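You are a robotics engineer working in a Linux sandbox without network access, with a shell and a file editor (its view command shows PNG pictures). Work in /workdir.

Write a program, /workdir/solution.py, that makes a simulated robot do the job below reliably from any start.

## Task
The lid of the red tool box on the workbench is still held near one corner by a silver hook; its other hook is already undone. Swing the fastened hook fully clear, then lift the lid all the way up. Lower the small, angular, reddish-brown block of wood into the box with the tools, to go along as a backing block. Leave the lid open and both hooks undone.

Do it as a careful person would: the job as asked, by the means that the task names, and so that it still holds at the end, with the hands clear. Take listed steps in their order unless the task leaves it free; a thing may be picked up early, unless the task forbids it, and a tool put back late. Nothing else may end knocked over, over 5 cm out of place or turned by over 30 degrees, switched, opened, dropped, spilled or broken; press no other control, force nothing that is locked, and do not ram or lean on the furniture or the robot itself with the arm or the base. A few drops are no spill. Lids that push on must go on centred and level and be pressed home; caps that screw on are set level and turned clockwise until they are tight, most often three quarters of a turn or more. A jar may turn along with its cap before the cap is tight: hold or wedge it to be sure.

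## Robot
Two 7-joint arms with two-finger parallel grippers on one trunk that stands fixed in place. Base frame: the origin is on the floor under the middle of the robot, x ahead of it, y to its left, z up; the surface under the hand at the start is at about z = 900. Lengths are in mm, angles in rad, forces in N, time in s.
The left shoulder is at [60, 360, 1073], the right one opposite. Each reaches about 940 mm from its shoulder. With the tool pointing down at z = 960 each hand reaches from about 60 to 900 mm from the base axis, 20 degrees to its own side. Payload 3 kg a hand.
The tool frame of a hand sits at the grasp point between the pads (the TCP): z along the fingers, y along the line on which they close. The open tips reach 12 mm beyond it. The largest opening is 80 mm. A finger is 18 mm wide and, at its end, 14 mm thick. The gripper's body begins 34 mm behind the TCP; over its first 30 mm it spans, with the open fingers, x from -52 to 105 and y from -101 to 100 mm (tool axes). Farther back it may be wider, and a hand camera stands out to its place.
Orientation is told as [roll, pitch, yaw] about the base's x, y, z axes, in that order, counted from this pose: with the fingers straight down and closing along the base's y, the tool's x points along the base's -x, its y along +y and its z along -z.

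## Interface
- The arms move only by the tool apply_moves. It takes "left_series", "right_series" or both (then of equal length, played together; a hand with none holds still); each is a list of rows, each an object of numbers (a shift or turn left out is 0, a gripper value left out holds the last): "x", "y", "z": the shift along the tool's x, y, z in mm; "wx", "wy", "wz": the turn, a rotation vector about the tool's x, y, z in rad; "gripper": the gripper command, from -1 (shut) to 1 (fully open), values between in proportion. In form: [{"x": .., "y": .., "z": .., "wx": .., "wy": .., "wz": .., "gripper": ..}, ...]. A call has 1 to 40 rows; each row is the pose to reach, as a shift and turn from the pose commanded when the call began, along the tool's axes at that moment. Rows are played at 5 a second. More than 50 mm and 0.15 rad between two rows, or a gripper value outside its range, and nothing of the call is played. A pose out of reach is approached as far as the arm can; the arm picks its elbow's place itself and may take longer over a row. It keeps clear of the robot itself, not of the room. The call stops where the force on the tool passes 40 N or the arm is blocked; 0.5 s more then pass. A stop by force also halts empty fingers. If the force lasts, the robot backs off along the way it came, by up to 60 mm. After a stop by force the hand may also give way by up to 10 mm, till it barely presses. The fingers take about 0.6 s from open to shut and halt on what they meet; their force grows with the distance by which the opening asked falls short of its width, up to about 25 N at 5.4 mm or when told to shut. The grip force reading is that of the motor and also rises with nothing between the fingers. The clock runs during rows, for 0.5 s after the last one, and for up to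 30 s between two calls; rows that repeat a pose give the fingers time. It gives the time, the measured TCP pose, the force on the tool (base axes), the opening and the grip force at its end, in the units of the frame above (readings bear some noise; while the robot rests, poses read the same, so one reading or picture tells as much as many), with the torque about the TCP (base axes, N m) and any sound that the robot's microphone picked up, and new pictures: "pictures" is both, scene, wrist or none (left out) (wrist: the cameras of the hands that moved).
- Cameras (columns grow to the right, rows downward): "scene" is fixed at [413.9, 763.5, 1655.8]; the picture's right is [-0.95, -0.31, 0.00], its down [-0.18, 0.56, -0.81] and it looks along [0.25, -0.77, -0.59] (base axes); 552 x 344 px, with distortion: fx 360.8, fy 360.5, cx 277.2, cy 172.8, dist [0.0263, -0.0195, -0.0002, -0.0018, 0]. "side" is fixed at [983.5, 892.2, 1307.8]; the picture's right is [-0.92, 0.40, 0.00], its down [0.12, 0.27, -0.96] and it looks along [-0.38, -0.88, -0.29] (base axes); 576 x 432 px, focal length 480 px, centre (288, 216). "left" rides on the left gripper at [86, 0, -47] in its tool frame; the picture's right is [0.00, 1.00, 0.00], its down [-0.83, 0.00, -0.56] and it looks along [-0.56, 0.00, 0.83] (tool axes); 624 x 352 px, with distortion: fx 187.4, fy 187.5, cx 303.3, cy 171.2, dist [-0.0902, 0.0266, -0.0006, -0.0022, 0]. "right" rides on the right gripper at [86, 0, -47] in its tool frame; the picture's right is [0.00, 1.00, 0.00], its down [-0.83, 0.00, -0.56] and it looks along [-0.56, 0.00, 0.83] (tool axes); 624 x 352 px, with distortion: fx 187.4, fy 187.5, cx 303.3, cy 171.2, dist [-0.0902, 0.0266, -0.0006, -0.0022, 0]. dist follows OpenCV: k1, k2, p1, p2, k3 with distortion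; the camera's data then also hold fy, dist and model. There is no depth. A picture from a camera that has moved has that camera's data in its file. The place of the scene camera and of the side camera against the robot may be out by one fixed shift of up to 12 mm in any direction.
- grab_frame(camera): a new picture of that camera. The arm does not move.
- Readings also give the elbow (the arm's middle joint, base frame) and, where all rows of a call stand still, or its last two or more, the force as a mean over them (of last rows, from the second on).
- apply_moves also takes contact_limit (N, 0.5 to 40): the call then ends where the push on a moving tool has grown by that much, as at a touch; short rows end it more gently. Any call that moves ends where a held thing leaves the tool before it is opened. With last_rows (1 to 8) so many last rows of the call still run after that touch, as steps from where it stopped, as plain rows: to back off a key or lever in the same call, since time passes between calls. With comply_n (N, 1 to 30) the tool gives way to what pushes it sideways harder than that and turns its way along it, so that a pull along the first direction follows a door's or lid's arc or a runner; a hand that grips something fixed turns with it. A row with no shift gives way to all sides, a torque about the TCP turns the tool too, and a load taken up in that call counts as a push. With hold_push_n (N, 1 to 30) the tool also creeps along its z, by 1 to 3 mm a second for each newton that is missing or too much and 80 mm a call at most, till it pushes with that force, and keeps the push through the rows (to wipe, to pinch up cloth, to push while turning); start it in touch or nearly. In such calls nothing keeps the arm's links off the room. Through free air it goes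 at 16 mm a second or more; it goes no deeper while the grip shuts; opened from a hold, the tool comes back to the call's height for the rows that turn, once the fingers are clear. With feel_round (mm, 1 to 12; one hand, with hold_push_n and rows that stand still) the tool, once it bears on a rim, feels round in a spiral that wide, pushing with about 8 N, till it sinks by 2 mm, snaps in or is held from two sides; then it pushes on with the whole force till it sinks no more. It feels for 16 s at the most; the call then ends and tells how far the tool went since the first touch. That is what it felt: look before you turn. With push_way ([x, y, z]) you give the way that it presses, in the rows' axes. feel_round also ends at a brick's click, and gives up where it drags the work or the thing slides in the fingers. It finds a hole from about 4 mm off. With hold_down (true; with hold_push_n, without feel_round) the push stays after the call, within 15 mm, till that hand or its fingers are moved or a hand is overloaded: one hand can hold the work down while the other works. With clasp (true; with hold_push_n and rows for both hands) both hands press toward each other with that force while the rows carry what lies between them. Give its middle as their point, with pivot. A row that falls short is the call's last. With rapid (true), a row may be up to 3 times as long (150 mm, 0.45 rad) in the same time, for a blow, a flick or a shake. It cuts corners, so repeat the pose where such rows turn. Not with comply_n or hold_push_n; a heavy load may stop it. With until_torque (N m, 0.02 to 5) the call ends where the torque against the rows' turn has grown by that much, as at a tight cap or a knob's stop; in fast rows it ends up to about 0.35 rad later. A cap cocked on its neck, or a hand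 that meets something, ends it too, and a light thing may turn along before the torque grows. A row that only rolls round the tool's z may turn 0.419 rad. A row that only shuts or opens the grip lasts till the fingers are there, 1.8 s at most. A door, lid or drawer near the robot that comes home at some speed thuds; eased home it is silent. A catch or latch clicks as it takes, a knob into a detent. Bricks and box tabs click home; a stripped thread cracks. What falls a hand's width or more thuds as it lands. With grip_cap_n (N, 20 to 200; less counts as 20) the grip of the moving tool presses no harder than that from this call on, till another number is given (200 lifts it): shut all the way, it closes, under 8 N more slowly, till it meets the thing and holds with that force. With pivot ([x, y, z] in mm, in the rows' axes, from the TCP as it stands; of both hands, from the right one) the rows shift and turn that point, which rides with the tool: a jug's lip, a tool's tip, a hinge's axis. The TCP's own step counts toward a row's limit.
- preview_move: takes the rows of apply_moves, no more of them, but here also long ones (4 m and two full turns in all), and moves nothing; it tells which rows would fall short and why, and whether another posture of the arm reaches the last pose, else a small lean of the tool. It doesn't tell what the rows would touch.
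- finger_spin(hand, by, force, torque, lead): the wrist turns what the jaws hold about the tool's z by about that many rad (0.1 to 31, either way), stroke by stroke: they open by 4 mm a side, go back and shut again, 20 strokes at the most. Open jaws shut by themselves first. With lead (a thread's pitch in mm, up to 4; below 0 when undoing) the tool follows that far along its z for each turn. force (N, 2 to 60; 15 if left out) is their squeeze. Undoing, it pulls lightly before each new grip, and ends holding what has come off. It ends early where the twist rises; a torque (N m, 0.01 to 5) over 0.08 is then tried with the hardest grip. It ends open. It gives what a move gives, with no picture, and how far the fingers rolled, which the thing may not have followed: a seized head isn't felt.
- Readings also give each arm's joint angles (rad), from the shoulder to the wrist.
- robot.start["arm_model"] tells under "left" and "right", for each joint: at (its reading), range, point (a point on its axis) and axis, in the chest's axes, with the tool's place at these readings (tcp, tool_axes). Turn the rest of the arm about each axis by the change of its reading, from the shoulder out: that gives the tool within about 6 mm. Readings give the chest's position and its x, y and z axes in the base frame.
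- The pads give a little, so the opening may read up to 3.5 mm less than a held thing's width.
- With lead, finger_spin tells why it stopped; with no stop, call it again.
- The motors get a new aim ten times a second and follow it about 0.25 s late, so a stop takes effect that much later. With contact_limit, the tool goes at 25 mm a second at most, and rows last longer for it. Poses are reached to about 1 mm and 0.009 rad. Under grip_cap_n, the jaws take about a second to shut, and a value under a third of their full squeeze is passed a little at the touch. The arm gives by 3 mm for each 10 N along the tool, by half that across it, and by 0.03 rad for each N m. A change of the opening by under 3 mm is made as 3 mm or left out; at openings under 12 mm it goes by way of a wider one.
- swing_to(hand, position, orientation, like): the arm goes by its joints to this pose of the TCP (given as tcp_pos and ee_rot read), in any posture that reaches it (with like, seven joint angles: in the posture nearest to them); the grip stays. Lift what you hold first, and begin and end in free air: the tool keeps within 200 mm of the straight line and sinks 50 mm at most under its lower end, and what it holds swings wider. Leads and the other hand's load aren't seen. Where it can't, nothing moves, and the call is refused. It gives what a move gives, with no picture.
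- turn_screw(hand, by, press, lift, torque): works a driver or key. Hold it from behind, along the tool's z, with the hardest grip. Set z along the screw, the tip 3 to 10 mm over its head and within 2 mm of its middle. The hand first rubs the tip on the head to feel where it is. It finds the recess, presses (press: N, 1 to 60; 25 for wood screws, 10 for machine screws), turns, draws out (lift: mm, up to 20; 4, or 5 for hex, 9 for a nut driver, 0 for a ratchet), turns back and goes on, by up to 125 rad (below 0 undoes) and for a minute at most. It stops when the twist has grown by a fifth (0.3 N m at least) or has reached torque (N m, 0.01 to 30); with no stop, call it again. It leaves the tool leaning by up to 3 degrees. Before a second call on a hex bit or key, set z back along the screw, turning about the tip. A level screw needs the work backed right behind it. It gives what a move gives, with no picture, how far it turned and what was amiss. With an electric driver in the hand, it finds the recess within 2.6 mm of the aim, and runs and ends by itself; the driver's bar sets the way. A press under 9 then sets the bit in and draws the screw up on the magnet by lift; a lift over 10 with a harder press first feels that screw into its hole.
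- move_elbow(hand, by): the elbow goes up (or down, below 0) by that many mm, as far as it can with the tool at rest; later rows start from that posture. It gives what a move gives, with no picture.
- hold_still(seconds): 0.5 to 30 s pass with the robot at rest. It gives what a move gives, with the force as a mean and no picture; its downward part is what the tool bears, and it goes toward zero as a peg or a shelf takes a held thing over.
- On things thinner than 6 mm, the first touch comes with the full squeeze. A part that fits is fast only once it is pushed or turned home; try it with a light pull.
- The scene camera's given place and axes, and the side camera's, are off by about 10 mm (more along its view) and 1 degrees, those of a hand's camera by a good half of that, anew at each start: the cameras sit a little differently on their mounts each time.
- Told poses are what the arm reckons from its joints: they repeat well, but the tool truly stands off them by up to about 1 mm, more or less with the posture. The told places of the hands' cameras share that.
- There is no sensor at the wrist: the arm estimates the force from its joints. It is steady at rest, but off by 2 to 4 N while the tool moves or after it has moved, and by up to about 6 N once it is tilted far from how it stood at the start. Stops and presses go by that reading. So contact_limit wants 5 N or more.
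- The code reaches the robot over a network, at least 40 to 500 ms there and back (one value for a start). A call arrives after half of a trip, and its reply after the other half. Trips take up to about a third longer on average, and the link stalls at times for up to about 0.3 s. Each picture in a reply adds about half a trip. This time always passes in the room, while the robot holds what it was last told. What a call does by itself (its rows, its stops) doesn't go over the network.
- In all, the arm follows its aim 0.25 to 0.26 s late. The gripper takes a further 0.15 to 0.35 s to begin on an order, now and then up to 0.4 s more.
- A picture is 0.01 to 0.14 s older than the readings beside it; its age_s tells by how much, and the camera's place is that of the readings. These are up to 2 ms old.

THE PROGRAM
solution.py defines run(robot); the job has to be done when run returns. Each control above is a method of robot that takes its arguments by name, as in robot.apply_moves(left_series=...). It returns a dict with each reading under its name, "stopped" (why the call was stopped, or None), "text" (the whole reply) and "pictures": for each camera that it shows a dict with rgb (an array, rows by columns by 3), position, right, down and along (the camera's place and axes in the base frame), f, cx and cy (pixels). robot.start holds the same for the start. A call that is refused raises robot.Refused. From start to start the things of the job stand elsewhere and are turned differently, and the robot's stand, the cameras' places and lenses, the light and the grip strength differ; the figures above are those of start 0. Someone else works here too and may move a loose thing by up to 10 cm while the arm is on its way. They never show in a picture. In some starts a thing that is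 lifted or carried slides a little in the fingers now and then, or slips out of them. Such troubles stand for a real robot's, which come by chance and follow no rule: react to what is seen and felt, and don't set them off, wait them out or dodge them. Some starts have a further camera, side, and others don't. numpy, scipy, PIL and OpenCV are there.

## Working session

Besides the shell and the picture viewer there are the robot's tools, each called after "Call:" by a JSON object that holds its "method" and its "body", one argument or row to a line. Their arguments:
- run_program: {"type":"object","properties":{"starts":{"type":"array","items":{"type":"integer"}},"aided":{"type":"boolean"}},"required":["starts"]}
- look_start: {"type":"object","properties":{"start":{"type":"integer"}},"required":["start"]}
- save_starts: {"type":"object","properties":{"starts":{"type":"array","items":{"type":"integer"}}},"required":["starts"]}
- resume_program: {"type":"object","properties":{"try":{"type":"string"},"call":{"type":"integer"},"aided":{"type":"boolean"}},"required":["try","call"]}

Start 0 reads:
clock: 0.0
left_tcp_pos: [507.5, 93.3, 1318.0]
left_ee_rot: [0.0, 0.0, 0.0]
left_ft_force: [0.0, 0.0, 0.0]
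left_wrist_torque: [0.0, 0.0, 0.0]
left_opening: 80.0
left_gripper_force: 0.0
left_joint angles: [0.445, -0.061, 0.087, 1.501, 0.005, 1.702, 0.534]
left_elbow: [114.1, 326.0, 1393.0]
right_tcp_pos: [478.4, -370.3, 1322.9]
right_ee_rot: [0.0, 0.002, -0.002]
right_ft_force: [0.0, 0.0, 0.0]
right_wrist_torque: [0.0, 0.0, 0.0]
right_opening: 80.0
right_gripper_force: 0.0
right_joint angles: [0.065, -0.375, -0.066, 1.813, -0.024, 1.705, 0.0]
right_elbow: [20.9, -368.0, 1396.9]
chest position: [0.0, -0.0, 1073.0]
chest axes: [[1.0, 0.0002, 0.0], [-0.0002, 1.0, 0.0], [0.0, 0.0, 1.0]]
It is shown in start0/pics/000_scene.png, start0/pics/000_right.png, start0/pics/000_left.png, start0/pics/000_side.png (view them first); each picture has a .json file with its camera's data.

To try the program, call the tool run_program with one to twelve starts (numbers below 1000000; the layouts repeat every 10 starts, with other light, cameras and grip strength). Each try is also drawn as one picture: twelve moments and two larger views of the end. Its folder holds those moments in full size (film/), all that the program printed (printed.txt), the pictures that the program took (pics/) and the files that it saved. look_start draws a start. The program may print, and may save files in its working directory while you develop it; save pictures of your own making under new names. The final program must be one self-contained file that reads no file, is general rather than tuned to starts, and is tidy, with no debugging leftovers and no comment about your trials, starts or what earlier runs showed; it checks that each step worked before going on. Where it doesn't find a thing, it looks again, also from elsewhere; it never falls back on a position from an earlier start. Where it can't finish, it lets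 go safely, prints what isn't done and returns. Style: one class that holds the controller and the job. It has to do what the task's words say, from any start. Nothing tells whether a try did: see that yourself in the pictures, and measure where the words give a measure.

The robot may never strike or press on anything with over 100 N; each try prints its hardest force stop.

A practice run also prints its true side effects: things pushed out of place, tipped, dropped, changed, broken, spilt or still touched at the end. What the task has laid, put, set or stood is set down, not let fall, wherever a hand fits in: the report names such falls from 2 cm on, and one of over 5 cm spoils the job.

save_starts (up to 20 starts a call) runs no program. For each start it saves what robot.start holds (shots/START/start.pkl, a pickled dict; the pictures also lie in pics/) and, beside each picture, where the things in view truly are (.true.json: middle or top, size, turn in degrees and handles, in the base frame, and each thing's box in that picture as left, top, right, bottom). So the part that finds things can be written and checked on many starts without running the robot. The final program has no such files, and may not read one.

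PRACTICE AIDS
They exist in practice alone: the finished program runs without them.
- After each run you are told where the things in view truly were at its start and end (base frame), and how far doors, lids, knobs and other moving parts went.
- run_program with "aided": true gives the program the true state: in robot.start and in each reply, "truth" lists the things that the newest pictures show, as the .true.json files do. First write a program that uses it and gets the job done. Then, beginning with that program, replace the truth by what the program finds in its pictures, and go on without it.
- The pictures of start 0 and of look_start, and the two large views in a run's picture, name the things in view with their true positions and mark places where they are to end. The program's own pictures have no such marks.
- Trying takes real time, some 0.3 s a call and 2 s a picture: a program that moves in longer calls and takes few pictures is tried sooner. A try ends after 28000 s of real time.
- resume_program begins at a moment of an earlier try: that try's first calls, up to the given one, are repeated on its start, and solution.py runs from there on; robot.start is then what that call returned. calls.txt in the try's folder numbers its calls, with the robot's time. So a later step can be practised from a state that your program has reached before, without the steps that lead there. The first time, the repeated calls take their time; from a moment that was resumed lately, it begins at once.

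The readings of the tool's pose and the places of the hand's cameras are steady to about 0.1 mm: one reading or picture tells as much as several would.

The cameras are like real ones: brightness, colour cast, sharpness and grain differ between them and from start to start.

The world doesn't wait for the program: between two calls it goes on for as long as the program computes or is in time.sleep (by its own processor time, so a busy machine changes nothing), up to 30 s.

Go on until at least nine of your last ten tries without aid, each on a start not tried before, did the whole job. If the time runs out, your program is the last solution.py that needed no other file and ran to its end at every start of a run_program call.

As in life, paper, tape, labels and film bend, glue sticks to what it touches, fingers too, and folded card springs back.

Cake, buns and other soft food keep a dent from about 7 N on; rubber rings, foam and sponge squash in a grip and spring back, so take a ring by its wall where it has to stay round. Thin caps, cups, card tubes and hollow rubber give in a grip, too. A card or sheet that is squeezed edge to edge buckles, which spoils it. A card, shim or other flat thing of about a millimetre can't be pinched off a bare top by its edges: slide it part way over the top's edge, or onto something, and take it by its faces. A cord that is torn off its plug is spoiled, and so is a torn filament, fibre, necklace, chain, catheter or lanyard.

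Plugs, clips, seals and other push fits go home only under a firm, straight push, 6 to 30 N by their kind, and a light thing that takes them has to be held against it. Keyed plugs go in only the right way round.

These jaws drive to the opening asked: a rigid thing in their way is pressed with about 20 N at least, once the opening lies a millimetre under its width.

```bash
cd /workdir; ls -laR . | head -50; cat start0/pics/*.json; nproc; free -g; python3 -c "import numpy, scipy, cv2, PIL; print(numpy.__version__, scipy.__version__, cv2.__version__, PIL.__version__)"; pip list 2>/dev/null
```

```text
.:
total 16
drwxr-xr-x  4 agent agent 4096 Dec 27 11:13 .
drwxr-xr-x 22 root  root  4096 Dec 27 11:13 ..
drwxr-xr-x  2 agent agent 4096 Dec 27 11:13 pics
drwxr-xr-x  3 agent agent 4096 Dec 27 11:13 start0

./pics:
total 8
drwxr-xr-x 2 agent agent 4096 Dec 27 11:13 .
drwxr-xr-x 4 agent agent 4096 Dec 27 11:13 ..

./start0:
total 12
drwxr-xr-x 3 agent agent 4096 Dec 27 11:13 .
drwxr-xr-x 4 agent agent 4096 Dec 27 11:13 ..
drwxr-xr-x 2 agent agent 4096 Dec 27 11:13 pics

./start0/pics:
total 1332
drwxr-xr-x 2 agent agent   4096 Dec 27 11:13 .
drwxr-xr-x 3 agent agent   4096 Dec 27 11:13 ..
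-rw-r--r-- 1 agent agent    272 Jan  1  1970 000_left.json
-rw-r--r-- 1 agent agent 323057 Jan  1  1970 000_left.png
-rw-r--r-- 1 agent agent    273 Jan  1  1970 000_right.json
-rw-r--r-- 1 agent agent 343120 Jan  1  1970 000_right.png
-rw-r--r-- 1 agent agent    274 Jan  1  1970 000_scene.json
-rw-r--r-- 1 agent agent 304386 Jan  1  1970 000_scene.png
-rw-r--r-- 1 agent agent    192 Jan  1  1970 000_side.json
-rw-r--r-- 1 agent agent 360575 Jan  1  1970 000_side.png
{"position": [422.0, 91.7, 1366.0], "right": [-0.0006, 1.0, 0.0007], "down": [0.8282, 0.0001, 0.5604], "along": [0.5604, 0.0009, -0.8282], "f": 187.4, "cx": 303.3, "cy": 171.2, "fy": 187.5, "dist": [-0.0902, 0.0266, -0.0006, -0.0022, 0], "model": "radial", "age_s": 0.085}{"position": [392.8, -369.7, 1370.3], "right": [0.0006, 1.0, 0.0007], "down": [0.8286, -0.001, 0.5599], "along": [0.5599, 0.0002, -0.8286], "f": 187.4, "cx": 303.3, "cy": 171.2, "fy": 187.5, "dist": [-0.0902, 0.0266, -0.0006, -0.0022, 0], "model": "radial", "age_s": 0.078}{"position": [413.9, 763.5, 1655.8], "right": [-0.951, -0.3093, 0.0], "down": [-0.1834, 0.564, -0.8051], "along": [0.249, -0.7657, -0.5931], "f": 360.8, "cx": 277.2, "cy": 172.8, "fy": 360.5, "dist": [0.0263, -0.0195, -0.0002, -0.0018, 0], "model": "radial", "age_s": 0.073}{"position": [983.5, 892.2, 1307.8], "right": [-0.917, 0.3989, 0.0], "down": [0.116, 0.2667, -0.9568], "along": [-0.3816, -0.8774, -0.2908], "f": 479.7, "cx": 288.0, "cy": 216.0, "age_s": 0.1}2
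               total        used        free      shared  buff/cache   available
Mem:               3           0           3           0           0           3
Swap:              0           0           0
2.3.5 1.16.1 4.12.0 12.3.0
```

View /workdir/start0/pics/000_scene.png

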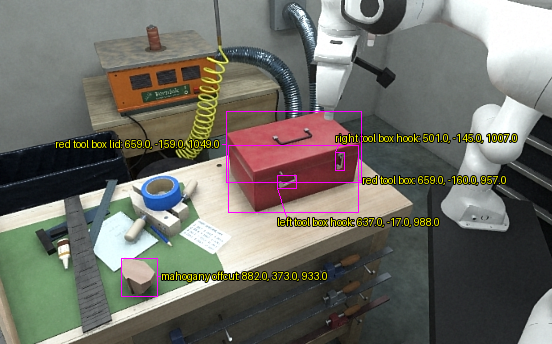

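View /workdir/start0/pics/000_right.png

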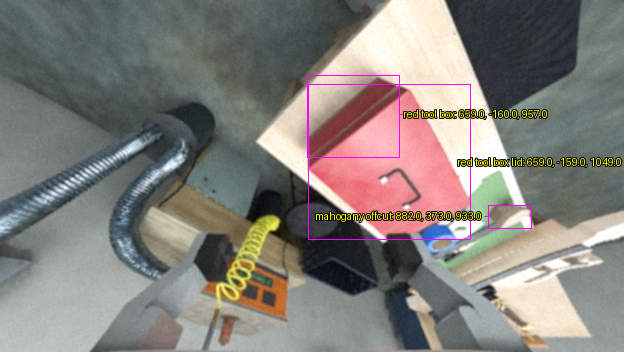

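View /workdir/start0/pics/000_left.png

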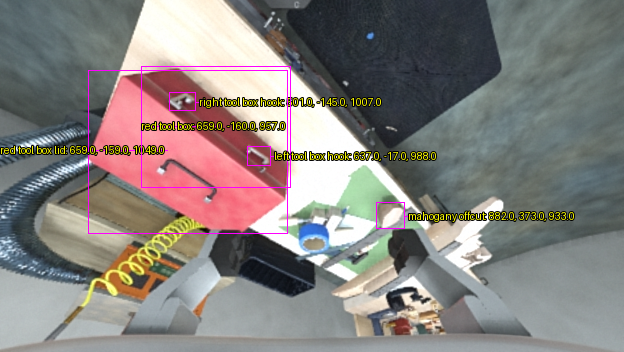

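View /workdir/start0/pics/000_side.png

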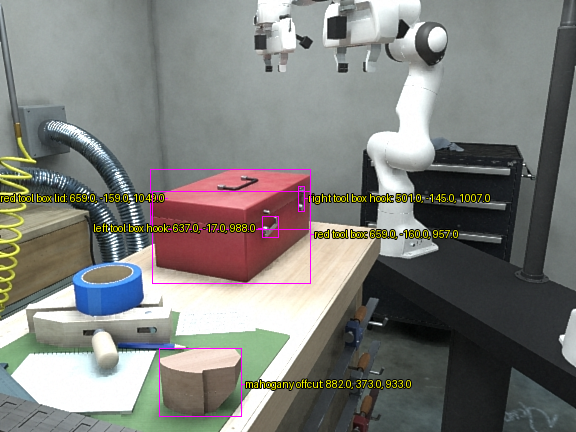

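Call:
{"method": "save_starts", "body": {
  "starts": [0,1,2,3,4,5,6,7,8,9,10,11,12,13,14,15,16,17,18,19]
}}

```text
shots/0: start.pkl, pics/000_scene.true.json, pics/000_right.true.json, pics/000_left.true.json, pics/000_side.true.json
shots/1: start.pkl, pics/000_scene.true.json, pics/000_right.true.json, pics/000_left.true.json, pics/000_side.true.json
shots/2: start.pkl, pics/000_scene.true.json, pics/000_right.true.json, pics/000_left.true.json, pics/000_side.true.json
shots/3: start.pkl, pics/000_scene.true.json, pics/000_right.true.json, pics/000_left.true.json, pics/000_side.true.json
shots/4: start.pkl, pics/000_scene.true.json, pics/000_right.true.json, pics/000_left.true.json, pics/000_side.true.json
shots/5: start.pkl, pics/000_scene.true.json, pics/000_right.true.json, pics/000_left.true.json, pics/000_side.true.json
shots/6: start.pkl, pics/000_scene.true.json, pics/000_right.true.json, pics/000_left.true.json, pics/000_side.true.json
shots/7: start.pkl, pics/000_scene.true.json, pics/000_right.true.json, pics/000_left.true.json, pics/000_side.true.json
shots/8: start.pkl, pics/000_scene.true.json, pics/000_right.true.json, pics/000_left.true.json, pics/000_side.true.json
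shots/9: start.pkl, pics/000_scene.true.json, pics/000_right.true.json, pics/000_left.true.json, pics/000_side.true.json
shots/10: start.pkl, pics/000_scene.true.json, pics/000_right.true.json, pics/000_left.true.json, pics/000_side.true.json
shots/11: start.pkl, pics/000_scene.true.json, pics/000_right.true.json, pics/000_left.true.json, pics/000_side.true.json
shots/12: start.pkl, pics/000_scene.true.json, pics/000_right.true.json, pics/000_left.true.json, pics/000_side.true.json
shots/13: start.pkl, pics/000_scene.true.json, pics/000_right.true.json, pics/000_left.true.json, pics/000_side.true.json
shots/14: start.pkl, pics/000_scene.true.json, pics/000_right.true.json, pics/000_left.true.json, pics/000_side.true.json
shots/15: start.pkl, pics/000_scene.true.json, pics/000_right.true.json, pics/000_left.true.json, pics/000_side.true.json
shots/16: start.pkl, pics/000_scene.true.json, pics/000_right.true.json, pics/000_left.true.json, pics/000_side.true.json
shots/17: start.pkl, pics/000_scene.true.json, pics/000_right.true.json, pics/000_left.true.json, pics/000_side.true.json
shots/18: start.pkl, pics/000_scene.true.json, pics/000_right.true.json, pics/000_left.true.json, pics/000_side.true.json
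shots/19: start.pkl, pics/000_scene.true.json, pics/000_right.true.json, pics/000_left.true.json, pics/000_side.true.json
```

```bash
cd /workdir; ls shots/0 shots/0/pics; cat shots/0/pics/000_scene.true.json; echo; cat shots/0/pics/000_left.true.json; echo; python3 -c "
import pickle
d=pickle.load(open('shots/0/start.pkl','rb'))
for k,v in d.items():
    if k=='pictures':
        for c,p in v.items(): print(c,{a:(b if a!='rgb' else b.shape) for a,b in p.items()})
    else: print(k,repr(v))
"
```

```text
shots/0:
pics
start.pkl

shots/0/pics:
000_left.json
000_left.png
000_left.true.json
000_right.json
000_right.png
000_right.true.json
000_scene.json
000_scene.png
000_scene.true.json
000_side.json
000_side.png
000_side.true.json
{"time_s": 0.0, "things": [{"name": "right tool box hook", "centre": [501.0, -145.0, 1007.0], "handles": [[498.0, -148.0, 1024.0]], "moves": "turns", "axis": [0.69, -0.73, 0.0], "pivot": [505.0, -142.0, 990.0], "now": 0.0, "shut_open": [0.0, 80.0], "box": [335, 152, 344, 170]}, {"name": "red tool box lid", "centre": [659.0, -159.0, 1049.0], "moves": "turns", "axis": [0.73, 0.69, 0.0], "pivot": [738.0, -243.0, 1015.0], "now": -0.0, "shut_open": [0.0, 105.0], "box": [226, 111, 361, 182]}, {"name": "mahogany offcut", "centre": [882.0, 373.0, 933.0], "size": [95.0, 57.0, 61.0], "yaw": -180.0, "tilt": 0, "foot_top_z": [902.0, 963.0], "box": [121, 258, 157, 296]}, {"name": "red tool box", "centre": [659.0, -160.0, 957.0], "size": [226.0, 360.0, 115.0], "yaw": -47.0, "tilt": 0, "foot_top_z": [900.0, 1015.0], "box": [228, 145, 358, 212]}, {"name": "left tool box hook", "centre": [637.0, -17.0, 988.0], "handles": [[624.0, -29.0, 987.0]], "moves": "turns", "axis": [0.69, -0.73, 0.0], "pivot": [650.0, -5.0, 990.0], "now": 80.0, "shut_open": [0.0, 80.0], "box":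 [277, 175, 296, 188]}]}
{"time_s": 0.0, "things": [{"name": "right tool box hook", "centre": [501.0, -145.0, 1007.0], "handles": [[498.0, -148.0, 1024.0]], "moves": "turns", "axis": [0.69, -0.73, 0.0], "pivot": [505.0, -142.0, 990.0], "now": 0.0, "shut_open": [0.0, 80.0], "box": [169, 92, 195, 110]}, {"name": "red tool box lid", "centre": [659.0, -159.0, 1049.0], "moves": "turns", "axis": [0.73, 0.69, 0.0], "pivot": [738.0, -243.0, 1015.0], "now": -0.0, "shut_open": [0.0, 105.0], "box": [88, 70, 287, 233]}, {"name": "mahogany offcut", "centre": [882.0, 373.0, 933.0], "size": [95.0, 57.0, 61.0], "yaw": -180.0, "tilt": 0, "foot_top_z": [902.0, 963.0], "box": [376, 202, 404, 228]}, {"name": "red tool box", "centre": [659.0, -160.0, 957.0], "size": [226.0, 360.0, 115.0], "yaw": -47.0, "tilt": 0, "foot_top_z": [900.0, 1015.0], "box": [141, 66, 290, 187]}, {"name": "left tool box hook", "centre": [637.0, -17.0, 988.0], "handles": [[624.0, -29.0, 987.0]], "moves": "turns", "axis": [0.69, -0.73, 0.0], "pivot": [650.0, -5.0, 990.0], "now": 80.0, "shut_open": [0.0, 80.0], "box": [247, 146, 270, 165]}]}
stopped None
text 'clock: 0.0\nleft_tcp_pos: [507.5, 93.3, 1318.0]\nleft_ee_rot: [0.0, 0.0, 0.0]\nleft_ft_force: [0.0, 0.0, 0.0]\nleft_wrist_torque: [0.0, 0.0, 0.0]\nleft_opening: 80.0\nleft_gripper_force: 0.0\nleft_joint angles: [0.445, -0.061, 0.087, 1.501, 0.005, 1.702, 0.534]\nleft_elbow: [114.1, 326.0, 1393.0]\nright_tcp_pos: [478.4, -370.3, 1322.9]\nright_ee_rot: [0.0, 0.002, -0.002]\nright_ft_force: [0.0, 0.0, 0.0]\nright_wrist_torque: [0.0, 0.0, 0.0]\nright_opening: 80.0\nright_gripper_force: 0.0\nright_joint angles: [0.065, -0.375, -0.066, 1.813, -0.024, 1.705, 0.0]\nright_elbow: [20.9, -368.0, 1396.9]\nchest position: [0.0, -0.0, 1073.0]\nchest axes: [[1.0, 0.0002, 0.0],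 [-0.0002, 1.0, 0.0], [0.0, 0.0, 1.0]]'
clock 0.0
left_tcp_pos [507.5, 93.3, 1318.0]
left_ee_rot [0.0, 0.0, 0.0]
left_ft_force [0.0, 0.0, 0.0]
left_wrist_torque [0.0, 0.0, 0.0]
left_opening 80.0
left_gripper_force 0.0
left_joint angles [0.445, -0.061, 0.087, 1.501, 0.005, 1.702, 0.534]
left_elbow [114.1, 326.0, 1393.0]
right_tcp_pos [478.4, -370.3, 1322.9]
right_ee_rot [0.0, 0.002, -0.002]
right_ft_force [0.0, 0.0, 0.0]
right_wrist_torque [0.0, 0.0, 0.0]
right_opening 80.0
right_gripper_force 0.0
right_joint angles [0.065, -0.375, -0.066, 1.813, -0.024, 1.705, 0.0]
right_elbow [20.9, -368.0, 1396.9]
chest position [0.0, -0.0, 1073.0]
chest axes [[1.0, 0.0002, 0.0], [-0.0002, 1.0, 0.0], [0.0, 0.0, 1.0]]
scene {'position': array([ 413.9,  763.5, 1655.8]), 'right': array([-0.951 , -0.3093,  0.    ]), 'down': array([-0.1834,  0.564 , -0.8051]), 'along': array([ 0.249 , -0.7657, -0.5931]), 'f': 360.8, 'cx': 277.2, 'cy': 172.8, 'fy': 360.5, 'dist': array([ 0.0263, -0.0195, -0.0002, -0.0018,  0.    ]), 'model': 'radial', 'age_s': 0.073, 'rgb': (344, 552, 3)}
right {'position': array([ 392.8, -369.7, 1370.3]), 'right': array([6.e-04, 1.e+00, 7.e-04]), 'down': array([ 0.8286, -0.001 ,  0.5599]), 'along': array([ 5.599e-01,  2.000e-04, -8.286e-01]), 'f': 187.4, 'cx': 303.3, 'cy': 171.2, 'fy': 187.5, 'dist': array([-0.0902,  0.0266, -0.0006, -0.0022,  0.    ]), 'model': 'radial', 'age_s': 0.078, 'rgb': (352, 624, 3)}
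left {'position': array([ 422. ,   91.7, 1366. ]), 'right': array([-6.e-04,  1.e+00,  7.e-04]), 'down': array([8.282e-01, 1.000e-04, 5.604e-01]), 'along': array([ 0.5604,  0.0009, -0.8282]), 'f': 187.4, 'cx': 303.3, 'cy': 171.2, 'fy': 187.5, 'dist': array([-0.0902,  0.0266, -0.0006, -0.0022,  0.    ]), 'model': 'radial', 'age_s': 0.085, 'rgb': (352, 624, 3)}
side {'position': array([ 983.5,  892.2, 1307.8]), 'right': array([-0.917 ,  0.3989,  0.    ]), 'down': array([ 0.116 ,  0.2667, -0.9568]), 'along': array([-0.3816, -0.8774, -0.2908]), 'f': 479.7, 'cx': 288.0, 'cy': 216.0, 'age_s': 0.1, 'rgb': (432, 576, 3)}
arm_model {'left': {'at': [0.44576, -0.06074, 0.08744, 1.50081, 0.00559, 1.70152, 0.53407], 'range': [[-2.86234, 2.86234], [-1.72788, 1.72788], [-2.86234, 2.86234], [0.10472, 3.03687], [-2.86234, 2.86234], [-0.57596, 3.12414], [-3.64774, 2.07694]], 'point': [[60.0, 360.0, 0.0], [60.0, 360.0, 0.0], [42.7, 368.3, 315.4], [113.6, 326.4, 320.4], [431.9, 137.7, 452.1], [431.9, 137.7, 452.1], [507.6, 92.9, 345.1]], 'axis': [[0.0, 0.0, -1.0], [0.4312, 0.9023, 0.0], [0.0547, -0.0262, -0.9982], [0.5083, 0.8612, 0.0053], [-0.8535, 0.5046, -0.13], [0.5089, 0.8608, -0.0003], [0.0004, 0.0001, 1.0]], 'slides': [False, False, False, False, False, False, False], 'tcp': [507.6, 92.9, 245.1], 'tool_axes': [[-1.0, -0.0001, 0.0004], [-0.0001, 1.0, -0.0001], [-0.0004, -0.0001, -1.0]]}, 'right': {'at': [0.06458, -0.37612, -0.06667, 1.81252, -0.02443, 1.70536, 0.00052], 'range': [[-2.86234, 2.86234], [-1.72788, 1.72788], [-2.86234, 2.86234], [0.10472, 3.03687], [-2.86234, 2.86234], [-0.57596, 3.12414], [-3.64774, 2.07694]], 'point': [[60.0, -360.0, 0.0], [60.0, -360.0, 0.0], [-55.8, -367.5, 293.9], [20.9, -368.0, 324.1], [390.5, -370.3, 457.0], [390.5, -370.3, 457.0], [478.4, -370.3, 349.9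]], 'axis': [[0.0, 0.0, 1.0], [-0.0646, 0.9979, 0.0], [-0.3665, -0.0237, 0.9301], [-0.0026, 0.9997, 0.0245], [0.9911, -0.0007, 0.1331], [0.0006, 1.0, 0.0002], [-0.001, 0.0002, -1.0]], 'slides': [False, False, False, False, False, False, False], 'tcp': [478.3, -370.3, 249.9], 'tool_axes': [[-1.0, 0.0011, 0.001], [0.0011, 1.0, 0.0002], [-0.001, 0.0002, -1.0]]}}
```

```bash
cd /workdir; cat > summ.py <<'E'
import pickle,json,glob,numpy as np
for s in range(20):
    d=pickle.load(open(f'shots/{s}/start.pkl','rb'))
    T={}
    for f in glob.glob(f'shots/{s}/pics/*.true.json'):
        for t in json.load(open(f))['things']: T[t['name']]=t
    print('==',s,d['left_tcp_pos'],d['right_tcp_pos'],d['chest position'],list(d['pictures']),d['pictures']['scene']['position'],d['pictures']['scene']['rgb'].shape,d['pictures']['left']['rgb'].shape,d['pictures']['left']['f'])
    for n in sorted(T):
        t=dict(T[n]);t.pop('box');t.pop('name');t.pop('moves',0);print('   ',n,t)
E
python3 summ.py
python3 -c "
from PIL import Image
for nm in ['scene','left','right','side']:
    ims=[Image.open(f'shots/{s}/pics/000_{nm}.png') for s in range(10)]
    W=Image.new('RGB',(640*3,440*4))
    for i,im in enumerate(ims): W.paste(im,(640*(i%3),440*(i//3)))
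    W.save(f'/tmp/all_{nm}.png')
"
```

```text
== 0 [507.5, 93.3, 1318.0] [478.4, -370.3, 1322.9] [0.0, -0.0, 1073.0] ['scene', 'right', 'left', 'side'] [ 413.9  763.5 1655.8] (344, 552, 3) (352, 624, 3) 187.4
    left tool box hook {'centre': [637.0, -17.0, 988.0], 'handles': [[624.0, -29.0, 987.0]], 'axis': [0.69, -0.73, 0.0], 'pivot': [650.0, -5.0, 990.0], 'now': 80.0, 'shut_open': [0.0, 80.0]}
    mahogany offcut {'centre': [882.0, 373.0, 933.0], 'size': [95.0, 57.0, 61.0], 'yaw': -180.0, 'tilt': 0, 'foot_top_z': [902.0, 963.0]}
    red tool box {'centre': [659.0, -160.0, 957.0], 'size': [226.0, 360.0, 115.0], 'yaw': -47.0, 'tilt': 0, 'foot_top_z': [900.0, 1015.0]}
    red tool box lid {'centre': [659.0, -159.0, 1049.0], 'axis': [0.73, 0.69, 0.0], 'pivot': [738.0, -243.0, 1015.0], 'now': -0.0, 'shut_open': [0.0, 105.0]}
    right tool box hook {'centre': [501.0, -145.0, 1007.0], 'handles': [[498.0, -148.0, 1024.0]], 'axis': [0.69, -0.73, 0.0], 'pivot': [505.0, -142.0, 990.0], 'now': 0.0, 'shut_open': [0.0, 80.0]}
== 1 [552.4, 197.1, 1296.1] [551.4, -287.8, 1259.7] [0.1, -0.1, 1073.1] ['scene', 'right', 'left', 'side'] [ 853.2 1378.8 2034.6] (344, 552, 3) (352, 624, 3) 187.4
    left tool box hook {'centre': [564.0, 71.0, 988.0], 'handles': [[553.0, 57.0, 987.0]], 'axis': [0.81, -0.58, 0.0], 'pivot': [574.0, 86.0, 990.0], 'now': 80.0, 'shut_open': [0.0, 80.0]}
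    mahogany offcut {'centre': [834.0, 302.0, 933.0], 'size': [95.0, 57.0, 61.0], 'yaw': -115.0, 'tilt': 0, 'foot_top_z': [902.0, 963.0]}
    red tool box {'centre': [612.0, -65.0, 957.0], 'size': [226.0, 360.0, 115.0], 'yaw': -36.0, 'tilt': 0, 'foot_top_z': [900.0, 1015.0]}
    red tool box lid {'centre': [612.0, -65.0, 1049.0], 'axis': [0.58, 0.81, 0.0], 'pivot': [706.0, -132.0, 1015.0], 'now': -0.0, 'shut_open': [0.0, 105.0]}
    right tool box hook {'centre': [455.0, -81.0, 1007.0], 'handles': [[452.0, -84.0, 1024.0]], 'axis': [0.81, -0.58, 0.0], 'pivot': [457.0, -77.0, 990.0], 'now': 0.0, 'shut_open': [0.0, 80.0]}
== 2 [459.2, 156.4, 1343.9] [568.4, -273.1, 1261.1] [-0.2, 0.3, 1073.0] ['scene', 'right', 'left', 'side'] [ 709.  1095.8 1965.4] (344, 552, 3) (352, 624, 3) 187.4
    left tool box hook {'centre': [511.0, 118.0, 988.0], 'handles': [[496.0, 109.0, 987.0]], 'axis': [0.51, -0.86, 0.0], 'pivot': [526.0, 127.0, 990.0], 'now': 80.0, 'shut_open': [0.0, 80.0]}
    mahogany offcut {'centre': [834.0, 386.0, 933.0], 'size': [95.0, 57.0, 61.0], 'yaw': -114.0, 'tilt': 0, 'foot_top_z': [902.0, 963.0]}
    red tool box {'centre': [501.0, -26.0, 957.0], 'size': [226.0, 360.0, 115.0], 'yaw': -59.0, 'tilt': 0, 'foot_top_z': [900.0, 1015.0]}
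    red tool box lid {'centre': [501.0, -26.0, 1049.0], 'axis': [0.86, 0.51, 0.0], 'pivot': [560.0, -125.0, 1015.0], 'now': -0.0, 'shut_open': [0.0, 105.0]}
    right tool box hook {'centre': [351.0, 22.0, 1007.0], 'handles': [[347.0, 20.0, 1024.0]], 'axis': [0.51, -0.86, 0.0], 'pivot': [355.0, 25.0, 990.0], 'now': 0.0, 'shut_open': [0.0, 80.0]}
== 3 [477.9, 80.9, 1315.5] [538.5, -335.7, 1356.4] [0.1, -0.2, 1073.1] ['scene', 'right', 'left', 'side'] [1271.7  295.2 1758.2] (344, 552, 3) (352, 624, 3) 187.4
    left tool box hook {'centre': [737.0, -32.0, 988.0], 'handles': [[719.0, -36.0, 987.0]], 'axis': [0.22, -0.98, 0.0], 'pivot': [754.0, -28.0, 990.0], 'now': 80.0, 'shut_open': [0.0, 80.0]}
    mahogany offcut {'centre': [850.0, 255.0, 933.0], 'size': [95.0, 57.0, 61.0], 'yaw': -149.0, 'tilt': 0, 'foot_top_z': [902.0, 963.0]}
    red tool box {'centre': [682.0, -166.0, 957.0], 'size': [226.0, 360.0, 115.0], 'yaw': -77.0, 'tilt': 0, 'foot_top_z': [900.0, 1015.0]}
    red tool box lid {'centre': [682.0, -166.0, 1049.0], 'axis': [0.98, 0.22, 0.0], 'pivot': [707.0, -278.0, 1015.0], 'now': -0.0, 'shut_open': [0.0, 105.0]}
    right tool box hook {'centre': [554.0, -73.0, 1007.0], 'handles': [[550.0, -74.0, 1024.0]], 'axis': [0.22, -0.98, 0.0], 'pivot': [559.0, -72.0, 990.0], 'now': 0.0, 'shut_open': [0.0, 80.0]}
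== 4 [410.0, 22.7, 1336.0] [457.1, -325.8, 1280.6] [0.2, -0.1, 1073.0] ['scene', 'right', 'left', 'side'] [1101.6  373.5 1825.6] (344, 552, 3) (352, 624, 3) 187.4
    left tool box hook {'centre': [693.0, -106.0, 988.0], 'handles': [[679.0, -117.0, 987.0]], 'axis': [0.6, -0.8, 0.0], 'pivot': [707.0, -96.0, 990.0], 'now': 80.0, 'shut_open': [0.0, 80.0]}
    mahogany offcut {'centre': [835.0, 295.0, 933.0], 'size': [95.0, 57.0, 61.0], 'yaw': -43.0, 'tilt': 0, 'foot_top_z': [902.0, 963.0]}
    red tool box {'centre': [699.0, -251.0, 957.0], 'size': [226.0, 360.0, 115.0], 'yaw': -53.0, 'tilt': 0, 'foot_top_z': [900.0, 1015.0]}
    red tool box lid {'centre': [699.0, -251.0, 1049.0], 'axis': [0.8, 0.6, 0.0], 'pivot': [769.0, -343.0, 1015.0], 'now': -0.0, 'shut_open': [0.0, 105.0]}
    right tool box hook {'centre': [544.0, -219.0, 1007.0], 'handles': [[541.0, -222.0, 1024.0]], 'axis': [0.6, -0.8, 0.0], 'pivot': [548.0, -216.0, 990.0], 'now': 0.0, 'shut_open': [0.0, 80.0]}
== 5 [500.5, 136.4, 1286.5] [513.1, -268.4, 1340.2] [-0.1, 0.0, 1073.0] ['scene', 'right', 'left', 'side'] [1055.8  635.  1718.3] (344, 552, 3) (352, 624, 3) 187.4
    left tool box hook {'centre': [734.0, -23.0, 988.0], 'handles': [[718.0, -31.0, 987.0]], 'axis': [0.46, -0.89, 0.0], 'pivot': [749.0, -15.0, 990.0], 'now': 80.0, 'shut_open': [0.0, 80.0]}
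    mahogany offcut {'centre': [917.0, 320.0, 933.0], 'size': [95.0, 57.0, 61.0], 'yaw': -150.0, 'tilt': 0, 'foot_top_z': [902.0, 963.0]}
    red tool box {'centre': [715.0, -166.0, 957.0], 'size': [226.0, 360.0, 115.0], 'yaw': -63.0, 'tilt': 0, 'foot_top_z': [900.0, 1015.0]}
    red tool box lid {'centre': [715.0, -166.0, 1049.0], 'axis': [0.89, 0.46, 0.0], 'pivot': [767.0, -268.0, 1015.0], 'now': -0.0, 'shut_open': [0.0, 105.0]}
    right tool box hook {'centre': [567.0, -108.0, 1007.0], 'handles': [[564.0, -110.0, 1024.0]], 'axis': [0.46, -0.89, 0.0], 'pivot': [572.0, -106.0, 990.0], 'now': 0.0, 'shut_open': [0.0, 80.0]}
== 6 [477.9, 84.4, 1321.2] [555.0, -334.4, 1333.3] [0.1, 0.1, 1073.0] ['scene', 'right', 'left', 'side'] [ 947.2  581.3 1812.2] (344, 552, 3) (352, 624, 3) 187.4
    left tool box hook {'centre': [668.0, 12.0, 988.0], 'handles': [[657.0, -2.0, 987.0]], 'axis': [0.8, -0.6, 0.0], 'pivot': [679.0, 26.0, 990.0], 'now': 80.0, 'shut_open': [0.0, 80.0]}
    mahogany offcut {'centre': [857.0, 371.0, 933.0], 'size': [95.0, 57.0, 61.0], 'yaw': -137.0, 'tilt': 0, 'foot_top_z': [902.0, 963.0]}
    red tool box {'centre': [713.0, -125.0, 957.0], 'size': [226.0, 360.0, 115.0], 'yaw': -37.0, 'tilt': 0, 'foot_top_z': [900.0, 1015.0]}
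    red tool box lid {'centre': [713.0, -125.0, 1049.0], 'axis': [0.6, 0.8, 0.0], 'pivot': [805.0, -194.0, 1015.0], 'now': -0.0, 'shut_open': [0.0, 105.0]}
    right tool box hook {'centre': [556.0, -137.0, 1007.0], 'handles': [[553.0, -141.0, 1024.0]], 'axis': [0.8, -0.6, 0.0], 'pivot': [558.0, -133.0, 990.0], 'now': 0.0, 'shut_open': [0.0, 80.0]}
== 7 [479.0, 77.0, 1273.3] [419.0, -335.7, 1290.3] [0.0, -0.3, 1073.0] ['scene', 'right', 'left', 'side'] [ 694.   696.8 1670.9] (344, 552, 3) (352, 624, 3) 187.4
    left tool box hook {'centre': [598.0, -97.0, 988.0], 'handles': [[584.0, -108.0, 987.0]], 'axis': [0.62, -0.78, 0.0], 'pivot': [611.0, -86.0, 990.0], 'now': 80.0, 'shut_open': [0.0, 80.0]}
    mahogany offcut {'centre': [847.0, 267.0, 933.0], 'size': [95.0, 57.0, 61.0], 'yaw': -180.0, 'tilt': 0, 'foot_top_z': [902.0, 963.0]}
    red tool box {'centre': [607.0, -242.0, 957.0], 'size': [226.0, 360.0, 115.0], 'yaw': -52.0, 'tilt': 0, 'foot_top_z': [900.0, 1015.0]}
    red tool box lid {'centre': [606.0, -241.0, 1049.0], 'axis': [0.78, 0.62, 0.0], 'pivot': [678.0, -332.0, 1015.0], 'now': -0.0, 'shut_open': [0.0, 105.0]}
    right tool box hook {'centre': [451.0, -213.0, 1007.0], 'handles': [[447.0, -216.0, 1024.0]], 'axis': [0.62, -0.78, 0.0], 'pivot': [455.0, -210.0, 990.0], 'now': 0.0, 'shut_open': [0.0, 80.0]}
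== 8 [449.0, 183.6, 1362.9] [459.8, -237.8, 1303.5] [0.1, -0.0, 1073.1] ['scene', 'right', 'left', 'side'] [1260.8  576.1 1618.3] (344, 552, 3) (352, 624, 3) 187.4
    mahogany offcut {'centre': [918.0, 338.0, 933.0], 'size': [95.0, 57.0, 61.0], 'yaw': -180.0, 'tilt': 0, 'foot_top_z': [902.0, 963.0]}
    red tool box {'centre': [681.0, -87.0, 957.0], 'size': [226.0, 360.0, 115.0], 'yaw': -66.0, 'tilt': 0, 'foot_top_z': [900.0, 1015.0]}
    red tool box lid {'centre': [681.0, -86.0, 1049.0], 'axis': [0.92, 0.4, 0.0], 'pivot': [727.0, -192.0, 1015.0], 'now': -0.0, 'shut_open': [0.0, 105.0]}
    right tool box hook {'centre': [537.0, -20.0, 1007.0], 'handles': [[533.0, -21.0, 1024.0]], 'axis': [0.4, -0.92, 0.0], 'pivot': [542.0, -18.0, 990.0], 'now': 0.0, 'shut_open': [0.0, 80.0]}
== 9 [533.1, 146.9, 1318.7] [449.5, -298.6, 1295.5] [0.1, -0.0, 1073.0] ['scene', 'right', 'left', 'side'] [ 373.2  820.  1630.2] (344, 552, 3) (352, 624, 3) 187.4
    left tool box hook {'centre': [450.0, 28.0, 988.0], 'handles': [[438.0, 15.0, 987.0]], 'axis': [0.73, -0.69, 0.0], 'pivot': [462.0, 41.0, 990.0], 'now': 80.0, 'shut_open': [0.0, 80.0]}
    mahogany offcut {'centre': [811.0, 309.0, 933.0], 'size': [95.0, 57.0, 61.0], 'yaw': 62.0, 'tilt': 0, 'foot_top_z': [902.0, 963.0]}
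    red tool box {'centre': [480.0, -114.0, 957.0], 'size': [226.0, 360.0, 115.0], 'yaw': -43.0, 'tilt': 0, 'foot_top_z': [900.0, 1015.0]}
    red tool box lid {'centre': [480.0, -114.0, 1049.0], 'axis': [0.69, 0.73, 0.0], 'pivot': [564.0, -193.0, 1015.0], 'now': -0.0, 'shut_open': [0.0, 105.0]}
    right tool box hook {'centre': [322.0, -108.0, 1007.0], 'handles': [[319.0, -111.0, 1024.0]], 'axis': [0.73, -0.69, 0.0], 'pivot': [325.0, -105.0, 990.0], 'now': 0.0, 'shut_open': [0.0, 80.0]}
== 10 [508.7, 79.4, 1295.0] [417.1, -310.6, 1268.9] [-0.0, -0.2, 1073.0] ['scene', 'right', 'left', 'side'] [ 967.7  592.9 1827.6] (344, 552, 3) (352, 624, 3) 187.4
    left tool box hook {'centre': [637.0, -17.0, 988.0], 'handles': [[624.0, -29.0, 987.0]], 'axis': [0.69, -0.73, 0.0], 'pivot': [650.0, -5.0, 990.0], 'now': 80.0, 'shut_open': [0.0, 80.0]}
    mahogany offcut {'centre': [882.0, 373.0, 933.0], 'size': [95.0, 57.0, 61.0], 'yaw': -180.0, 'tilt': 0, 'foot_top_z': [902.0, 963.0]}
    red tool box {'centre': [659.0, -160.0, 957.0], 'size': [226.0, 360.0, 115.0], 'yaw': -47.0, 'tilt': 0, 'foot_top_z': [900.0, 1015.0]}
    red tool box lid {'centre': [659.0, -159.0, 1049.0], 'axis': [0.73, 0.69, 0.0], 'pivot': [738.0, -243.0, 1015.0], 'now': -0.0, 'shut_open': [0.0, 105.0]}
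    right tool box hook {'centre': [501.0, -145.0, 1007.0], 'handles': [[498.0, -148.0, 1024.0]], 'axis': [0.69, -0.73, 0.0], 'pivot': [505.0, -142.0, 990.0], 'now': 0.0, 'shut_open': [0.0, 80.0]}
== 11 [608.3, 267.9, 1291.1] [450.7, -248.5, 1312.7] [0.1, 0.0, 1073.1] ['scene', 'right', 'left', 'side'] [ 977.4  433.6 1844.1] (344, 552, 3) (352, 624, 3) 187.4
    fret spacing card {'centre': [776.0, 141.0, 902.0], 'size': [127.0, 76.0, 0.0], 'yaw': 163.0, 'tilt': 0, 'foot_top_z': [902.0, 903.0]}
    left tool box hook {'centre': [564.0, 71.0, 988.0], 'handles': [[553.0, 57.0, 987.0]], 'axis': [0.81, -0.58, 0.0], 'pivot': [574.0, 86.0, 990.0], 'now': 80.0, 'shut_open': [0.0, 80.0]}
    mahogany offcut {'centre': [834.0, 302.0, 933.0], 'size': [95.0, 57.0, 61.0], 'yaw': -115.0, 'tilt': 0, 'foot_top_z': [902.0, 963.0]}
    red tool box {'centre': [612.0, -65.0, 957.0], 'size': [226.0, 360.0, 115.0], 'yaw': -36.0, 'tilt': 0, 'foot_top_z': [900.0, 1015.0]}
    red tool box lid {'centre': [612.0, -65.0, 1049.0], 'axis': [0.58, 0.81, 0.0], 'pivot': [706.0, -132.0, 1015.0], 'now': -0.0, 'shut_open': [0.0, 105.0]}
    right tool box hook {'centre': [455.0, -81.0, 1007.0], 'handles': [[452.0, -84.0, 1024.0]], 'axis': [0.81, -0.58, 0.0], 'pivot': [457.0, -77.0, 990.0], 'now': 0.0, 'shut_open': [0.0, 80.0]}
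== 12 [540.0, 287.9, 1357.6] [614.2, -283.9, 1284.9] [-0.0, 0.1, 1073.2] ['scene', 'right', 'left', 'side'] [1001.7  453.8 1923.6] (344, 552, 3) (352, 624, 3) 187.4
    left tool box hook {'centre': [511.0, 118.0, 988.0], 'handles': [[496.0, 109.0, 987.0]], 'axis': [0.51, -0.86, 0.0], 'pivot': [526.0, 127.0, 990.0], 'now': 80.0, 'shut_open': [0.0, 80.0]}
    mahogany offcut {'centre': [834.0, 386.0, 933.0], 'size': [95.0, 57.0, 61.0], 'yaw': -114.0, 'tilt': 0, 'foot_top_z': [902.0, 963.0]}
    red tool box {'centre': [501.0, -26.0, 957.0], 'size': [226.0, 360.0, 115.0], 'yaw': -59.0, 'tilt': 0, 'foot_top_z': [900.0, 1015.0]}
    red tool box lid {'centre': [501.0, -26.0, 1049.0], 'axis': [0.86, 0.51, 0.0], 'pivot': [560.0, -125.0, 1015.0], 'now': -0.0, 'shut_open': [0.0, 105.0]}
    right tool box hook {'centre': [351.0, 22.0, 1007.0], 'handles': [[347.0, 20.0, 1024.0]], 'axis': [0.51, -0.86, 0.0], 'pivot': [355.0, 25.0, 990.0], 'now': 0.0, 'shut_open': [0.0, 80.0]}
== 13 [529.6, 103.0, 1298.9] [488.5, -365.6, 1345.3] [0.3, 0.2, 1073.2] ['scene', 'right', 'left', 'side'] [ 801.4  598.6 1730.9] (344, 552, 3) (352, 624, 3) 187.4
    left tool box hook {'centre': [737.0, -32.0, 988.0], 'handles': [[719.0, -36.0, 987.0]], 'axis': [0.22, -0.98, 0.0], 'pivot': [754.0, -28.0, 990.0], 'now': 80.0, 'shut_open': [0.0, 80.0]}
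    mahogany offcut {'centre': [850.0, 255.0, 933.0], 'size': [95.0, 57.0, 61.0], 'yaw': -149.0, 'tilt': 0, 'foot_top_z': [902.0, 963.0]}
    red tool box {'centre': [682.0, -166.0, 957.0], 'size': [226.0, 360.0, 115.0], 'yaw': -77.0, 'tilt': 0, 'foot_top_z': [900.0, 1015.0]}
    red tool box lid {'centre': [682.0, -166.0, 1049.0], 'axis': [0.98, 0.22, 0.0], 'pivot': [707.0, -278.0, 1015.0], 'now': -0.0, 'shut_open': [0.0, 105.0]}
    right tool box hook {'centre': [554.0, -73.0, 1007.0], 'handles': [[550.0, -74.0, 1024.0]], 'axis': [0.22, -0.98, 0.0], 'pivot': [559.0, -72.0, 990.0], 'now': 0.0, 'shut_open': [0.0, 80.0]}
== 14 [481.6, 60.9, 1323.4] [504.9, -360.2, 1271.5] [-0.1, 0.0, 1073.1] ['scene', 'right', 'left', 'side'] [ 723.5  578.8 1807. ] (344, 552, 3) (352, 624, 3) 187.4
    left tool box hook {'centre': [693.0, -106.0, 988.0], 'handles': [[679.0, -117.0, 987.0]], 'axis': [0.6, -0.8, 0.0], 'pivot': [707.0, -96.0, 990.0], 'now': 80.0, 'shut_open': [0.0, 80.0]}
    mahogany offcut {'centre': [835.0, 295.0, 933.0], 'size': [95.0, 57.0, 61.0], 'yaw': -43.0, 'tilt': 0, 'foot_top_z': [902.0, 963.0]}
    red tool box {'centre': [699.0, -251.0, 957.0], 'size': [226.0, 360.0, 115.0], 'yaw': -53.0, 'tilt': 0, 'foot_top_z': [900.0, 1015.0]}
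    red tool box lid {'centre': [699.0, -251.0, 1049.0], 'axis': [0.8, 0.6, 0.0], 'pivot': [769.0, -343.0, 1015.0], 'now': -0.0, 'shut_open': [0.0, 105.0]}
    right tool box hook {'centre': [544.0, -219.0, 1007.0], 'handles': [[541.0, -222.0, 1024.0]], 'axis': [0.6, -0.8, 0.0], 'pivot': [548.0, -216.0, 990.0], 'now': 0.0, 'shut_open': [0.0, 80.0]}
== 15 [516.9, 175.2, 1326.0] [456.7, -323.6, 1345.0] [0.1, -0.0, 1073.1] ['scene', 'right', 'left', 'side'] [1069.   407.6 1874.3] (344, 552, 3) (352, 624, 3) 187.4
    left tool box hook {'centre': [734.0, -23.0, 988.0], 'handles': [[718.0, -31.0, 987.0]], 'axis': [0.46, -0.89, 0.0], 'pivot': [749.0, -14.0, 990.0], 'now': 80.0, 'shut_open': [0.0, 80.0]}
    mahogany offcut {'centre': [917.0, 320.0, 933.0], 'size': [95.0, 57.0, 61.0], 'yaw': -150.0, 'tilt': 0, 'foot_top_z': [902.0, 963.0]}
    red tool box {'centre': [715.0, -166.0, 957.0], 'size': [226.0, 360.0, 115.0], 'yaw': -63.0, 'tilt': 0, 'foot_top_z': [900.0, 1015.0]}
    red tool box lid {'centre': [715.0, -166.0, 1049.0], 'axis': [0.89, 0.46, 0.0], 'pivot': [768.0, -268.0, 1015.0], 'now': -0.0, 'shut_open': [0.0, 105.0]}
    right tool box hook {'centre': [568.0, -108.0, 1007.0], 'handles': [[564.0, -110.0, 1024.0]], 'axis': [0.46, -0.89, 0.0], 'pivot': [572.0, -106.0, 990.0], 'now': 0.0, 'shut_open': [0.0, 80.0]}
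== 16 [588.6, 195.4, 1273.5] [463.9, -247.3, 1312.5] [-0.1, -0.1, 1073.2] ['scene', 'right', 'left', 'side'] [ 897.6 1071.9 1813.4] (344, 552, 3) (352, 624, 3) 187.4
    fret spacing card {'centre': [811.0, 176.0, 902.0], 'size': [127.0, 76.0, 0.0], 'yaw': 163.0, 'tilt': 0, 'foot_top_z': [902.0, 903.0]}
    left tool box hook {'centre': [668.0, 12.0, 988.0], 'handles': [[657.0, -2.0, 987.0]], 'axis': [0.8, -0.6, 0.0], 'pivot': [679.0, 26.0, 990.0], 'now': 80.0, 'shut_open': [0.0, 80.0]}
    mahogany offcut {'centre': [857.0, 372.0, 933.0], 'size': [95.0, 57.0, 61.0], 'yaw': -137.0, 'tilt': 0, 'foot_top_z': [902.0, 963.0]}
    red tool box {'centre': [713.0, -125.0, 957.0], 'size': [226.0, 360.0, 115.0], 'yaw': -37.0, 'tilt': 0, 'foot_top_z': [900.0, 1015.0]}
    red tool box lid {'centre': [713.0, -125.0, 1049.0], 'axis': [0.6, 0.8, 0.0], 'pivot': [805.0, -194.0, 1015.0], 'now': -0.0, 'shut_open': [0.0, 105.0]}
    right tool box hook {'centre': [556.0, -137.0, 1007.0], 'handles': [[553.0, -140.0, 1024.0]], 'axis': [0.8, -0.6, 0.0], 'pivot': [558.0, -133.0, 990.0], 'now': 0.0, 'shut_open': [0.0, 80.0]}
== 17 [410.4, -6.5, 1325.9] [489.0, -474.0, 1293.9] [0.3, 0.0, 1073.0] ['scene', 'right', 'left', 'side'] [1131.  595. 1581.] (344, 552, 3) (352, 624, 3) 187.4
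    left tool box hook {'centre': [598.0, -97.0, 988.0], 'handles': [[584.0, -108.0, 987.0]], 'axis': [0.62, -0.78, 0.0], 'pivot': [611.0, -86.0, 990.0], 'now': 80.0, 'shut_open': [0.0, 80.0]}
    mahogany offcut {'centre': [847.0, 267.0, 933.0], 'size': [95.0, 57.0, 61.0], 'yaw': -180.0, 'tilt': 0, 'foot_top_z': [902.0, 963.0]}
    red tool box {'centre': [607.0, -242.0, 957.0], 'size': [226.0, 360.0, 115.0], 'yaw': -52.0, 'tilt': 0, 'foot_top_z': [900.0, 1015.0]}
    red tool box lid {'centre': [606.0, -241.0, 1049.0], 'axis': [0.78, 0.62, 0.0], 'pivot': [678.0, -332.0, 1015.0], 'now': -0.0, 'shut_open': [0.0, 105.0]}
    right tool box hook {'centre': [451.0, -213.0, 1007.0], 'handles': [[447.0, -216.0, 1024.0]], 'axis': [0.62, -0.78, 0.0], 'pivot': [455.0, -210.0, 990.0], 'now': 0.0, 'shut_open': [0.0, 80.0]}
== 18 [470.4, 118.8, 1363.7] [482.9, -218.8, 1324.0] [0.1, -0.1, 1072.8] ['scene', 'right', 'left', 'side'] [1489.5  794.6 1792.6] (344, 552, 3) (352, 624, 3) 187.4
    left tool box hook {'centre': [709.0, 55.0, 988.0], 'handles': [[692.0, 48.0, 987.0]], 'axis': [0.4, -0.92, 0.0], 'pivot': [725.0, 62.0, 990.0], 'now': 80.0, 'shut_open': [0.0, 80.0]}
    mahogany offcut {'centre': [918.0, 338.0, 933.0], 'size': [95.0, 57.0, 61.0], 'yaw': -180.0, 'tilt': 0, 'foot_top_z': [902.0, 963.0]}
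    red tool box {'centre': [681.0, -87.0, 957.0], 'size': [226.0, 360.0, 115.0], 'yaw': -66.0, 'tilt': 0, 'foot_top_z': [900.0, 1015.0]}
    red tool box lid {'centre': [681.0, -87.0, 1049.0], 'axis': [0.92, 0.4, 0.0], 'pivot': [727.0, -192.0, 1015.0], 'now': -0.0, 'shut_open': [0.0, 105.0]}
    right tool box hook {'centre': [537.0, -20.0, 1007.0], 'handles': [[533.0, -22.0, 1024.0]], 'axis': [0.4, -0.92, 0.0], 'pivot': [542.0, -18.0, 990.0], 'now': 0.0, 'shut_open': [0.0, 80.0]}
== 19 [475.1, 97.9, 1354.9] [559.4, -401.1, 1328.7] [-0.0, -0.1, 1073.1] ['scene', 'right', 'left', 'side'] [ 749.8  818.5 1613.2] (344, 552, 3) (352, 624, 3) 187.4
    left tool box hook {'centre': [450.0, 28.0, 988.0], 'handles': [[438.0, 15.0, 987.0]], 'axis': [0.73, -0.69, 0.0], 'pivot': [462.0, 41.0, 990.0], 'now': 80.0, 'shut_open': [0.0, 80.0]}
    mahogany offcut {'centre': [811.0, 309.0, 933.0], 'size': [95.0, 57.0, 61.0], 'yaw': 62.0, 'tilt': 0, 'foot_top_z': [902.0, 963.0]}
    red tool box {'centre': [480.0, -114.0, 957.0], 'size': [226.0, 360.0, 115.0], 'yaw': -43.0, 'tilt': 0, 'foot_top_z': [900.0, 1015.0]}
    red tool box lid {'centre': [480.0, -114.0, 1049.0], 'axis': [0.69, 0.73, 0.0], 'pivot': [564.0, -193.0, 1015.0], 'now': -0.0, 'shut_open': [0.0, 105.0]}
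    right tool box hook {'centre': [322.0, -108.0, 1007.0], 'handles': [[319.0, -111.0, 1024.0]], 'axis': [0.73, -0.69, 0.0], 'pivot': [325.0, -105.0, 990.0], 'now': 0.0, 'shut_open': [0.0, 80.0]}
```

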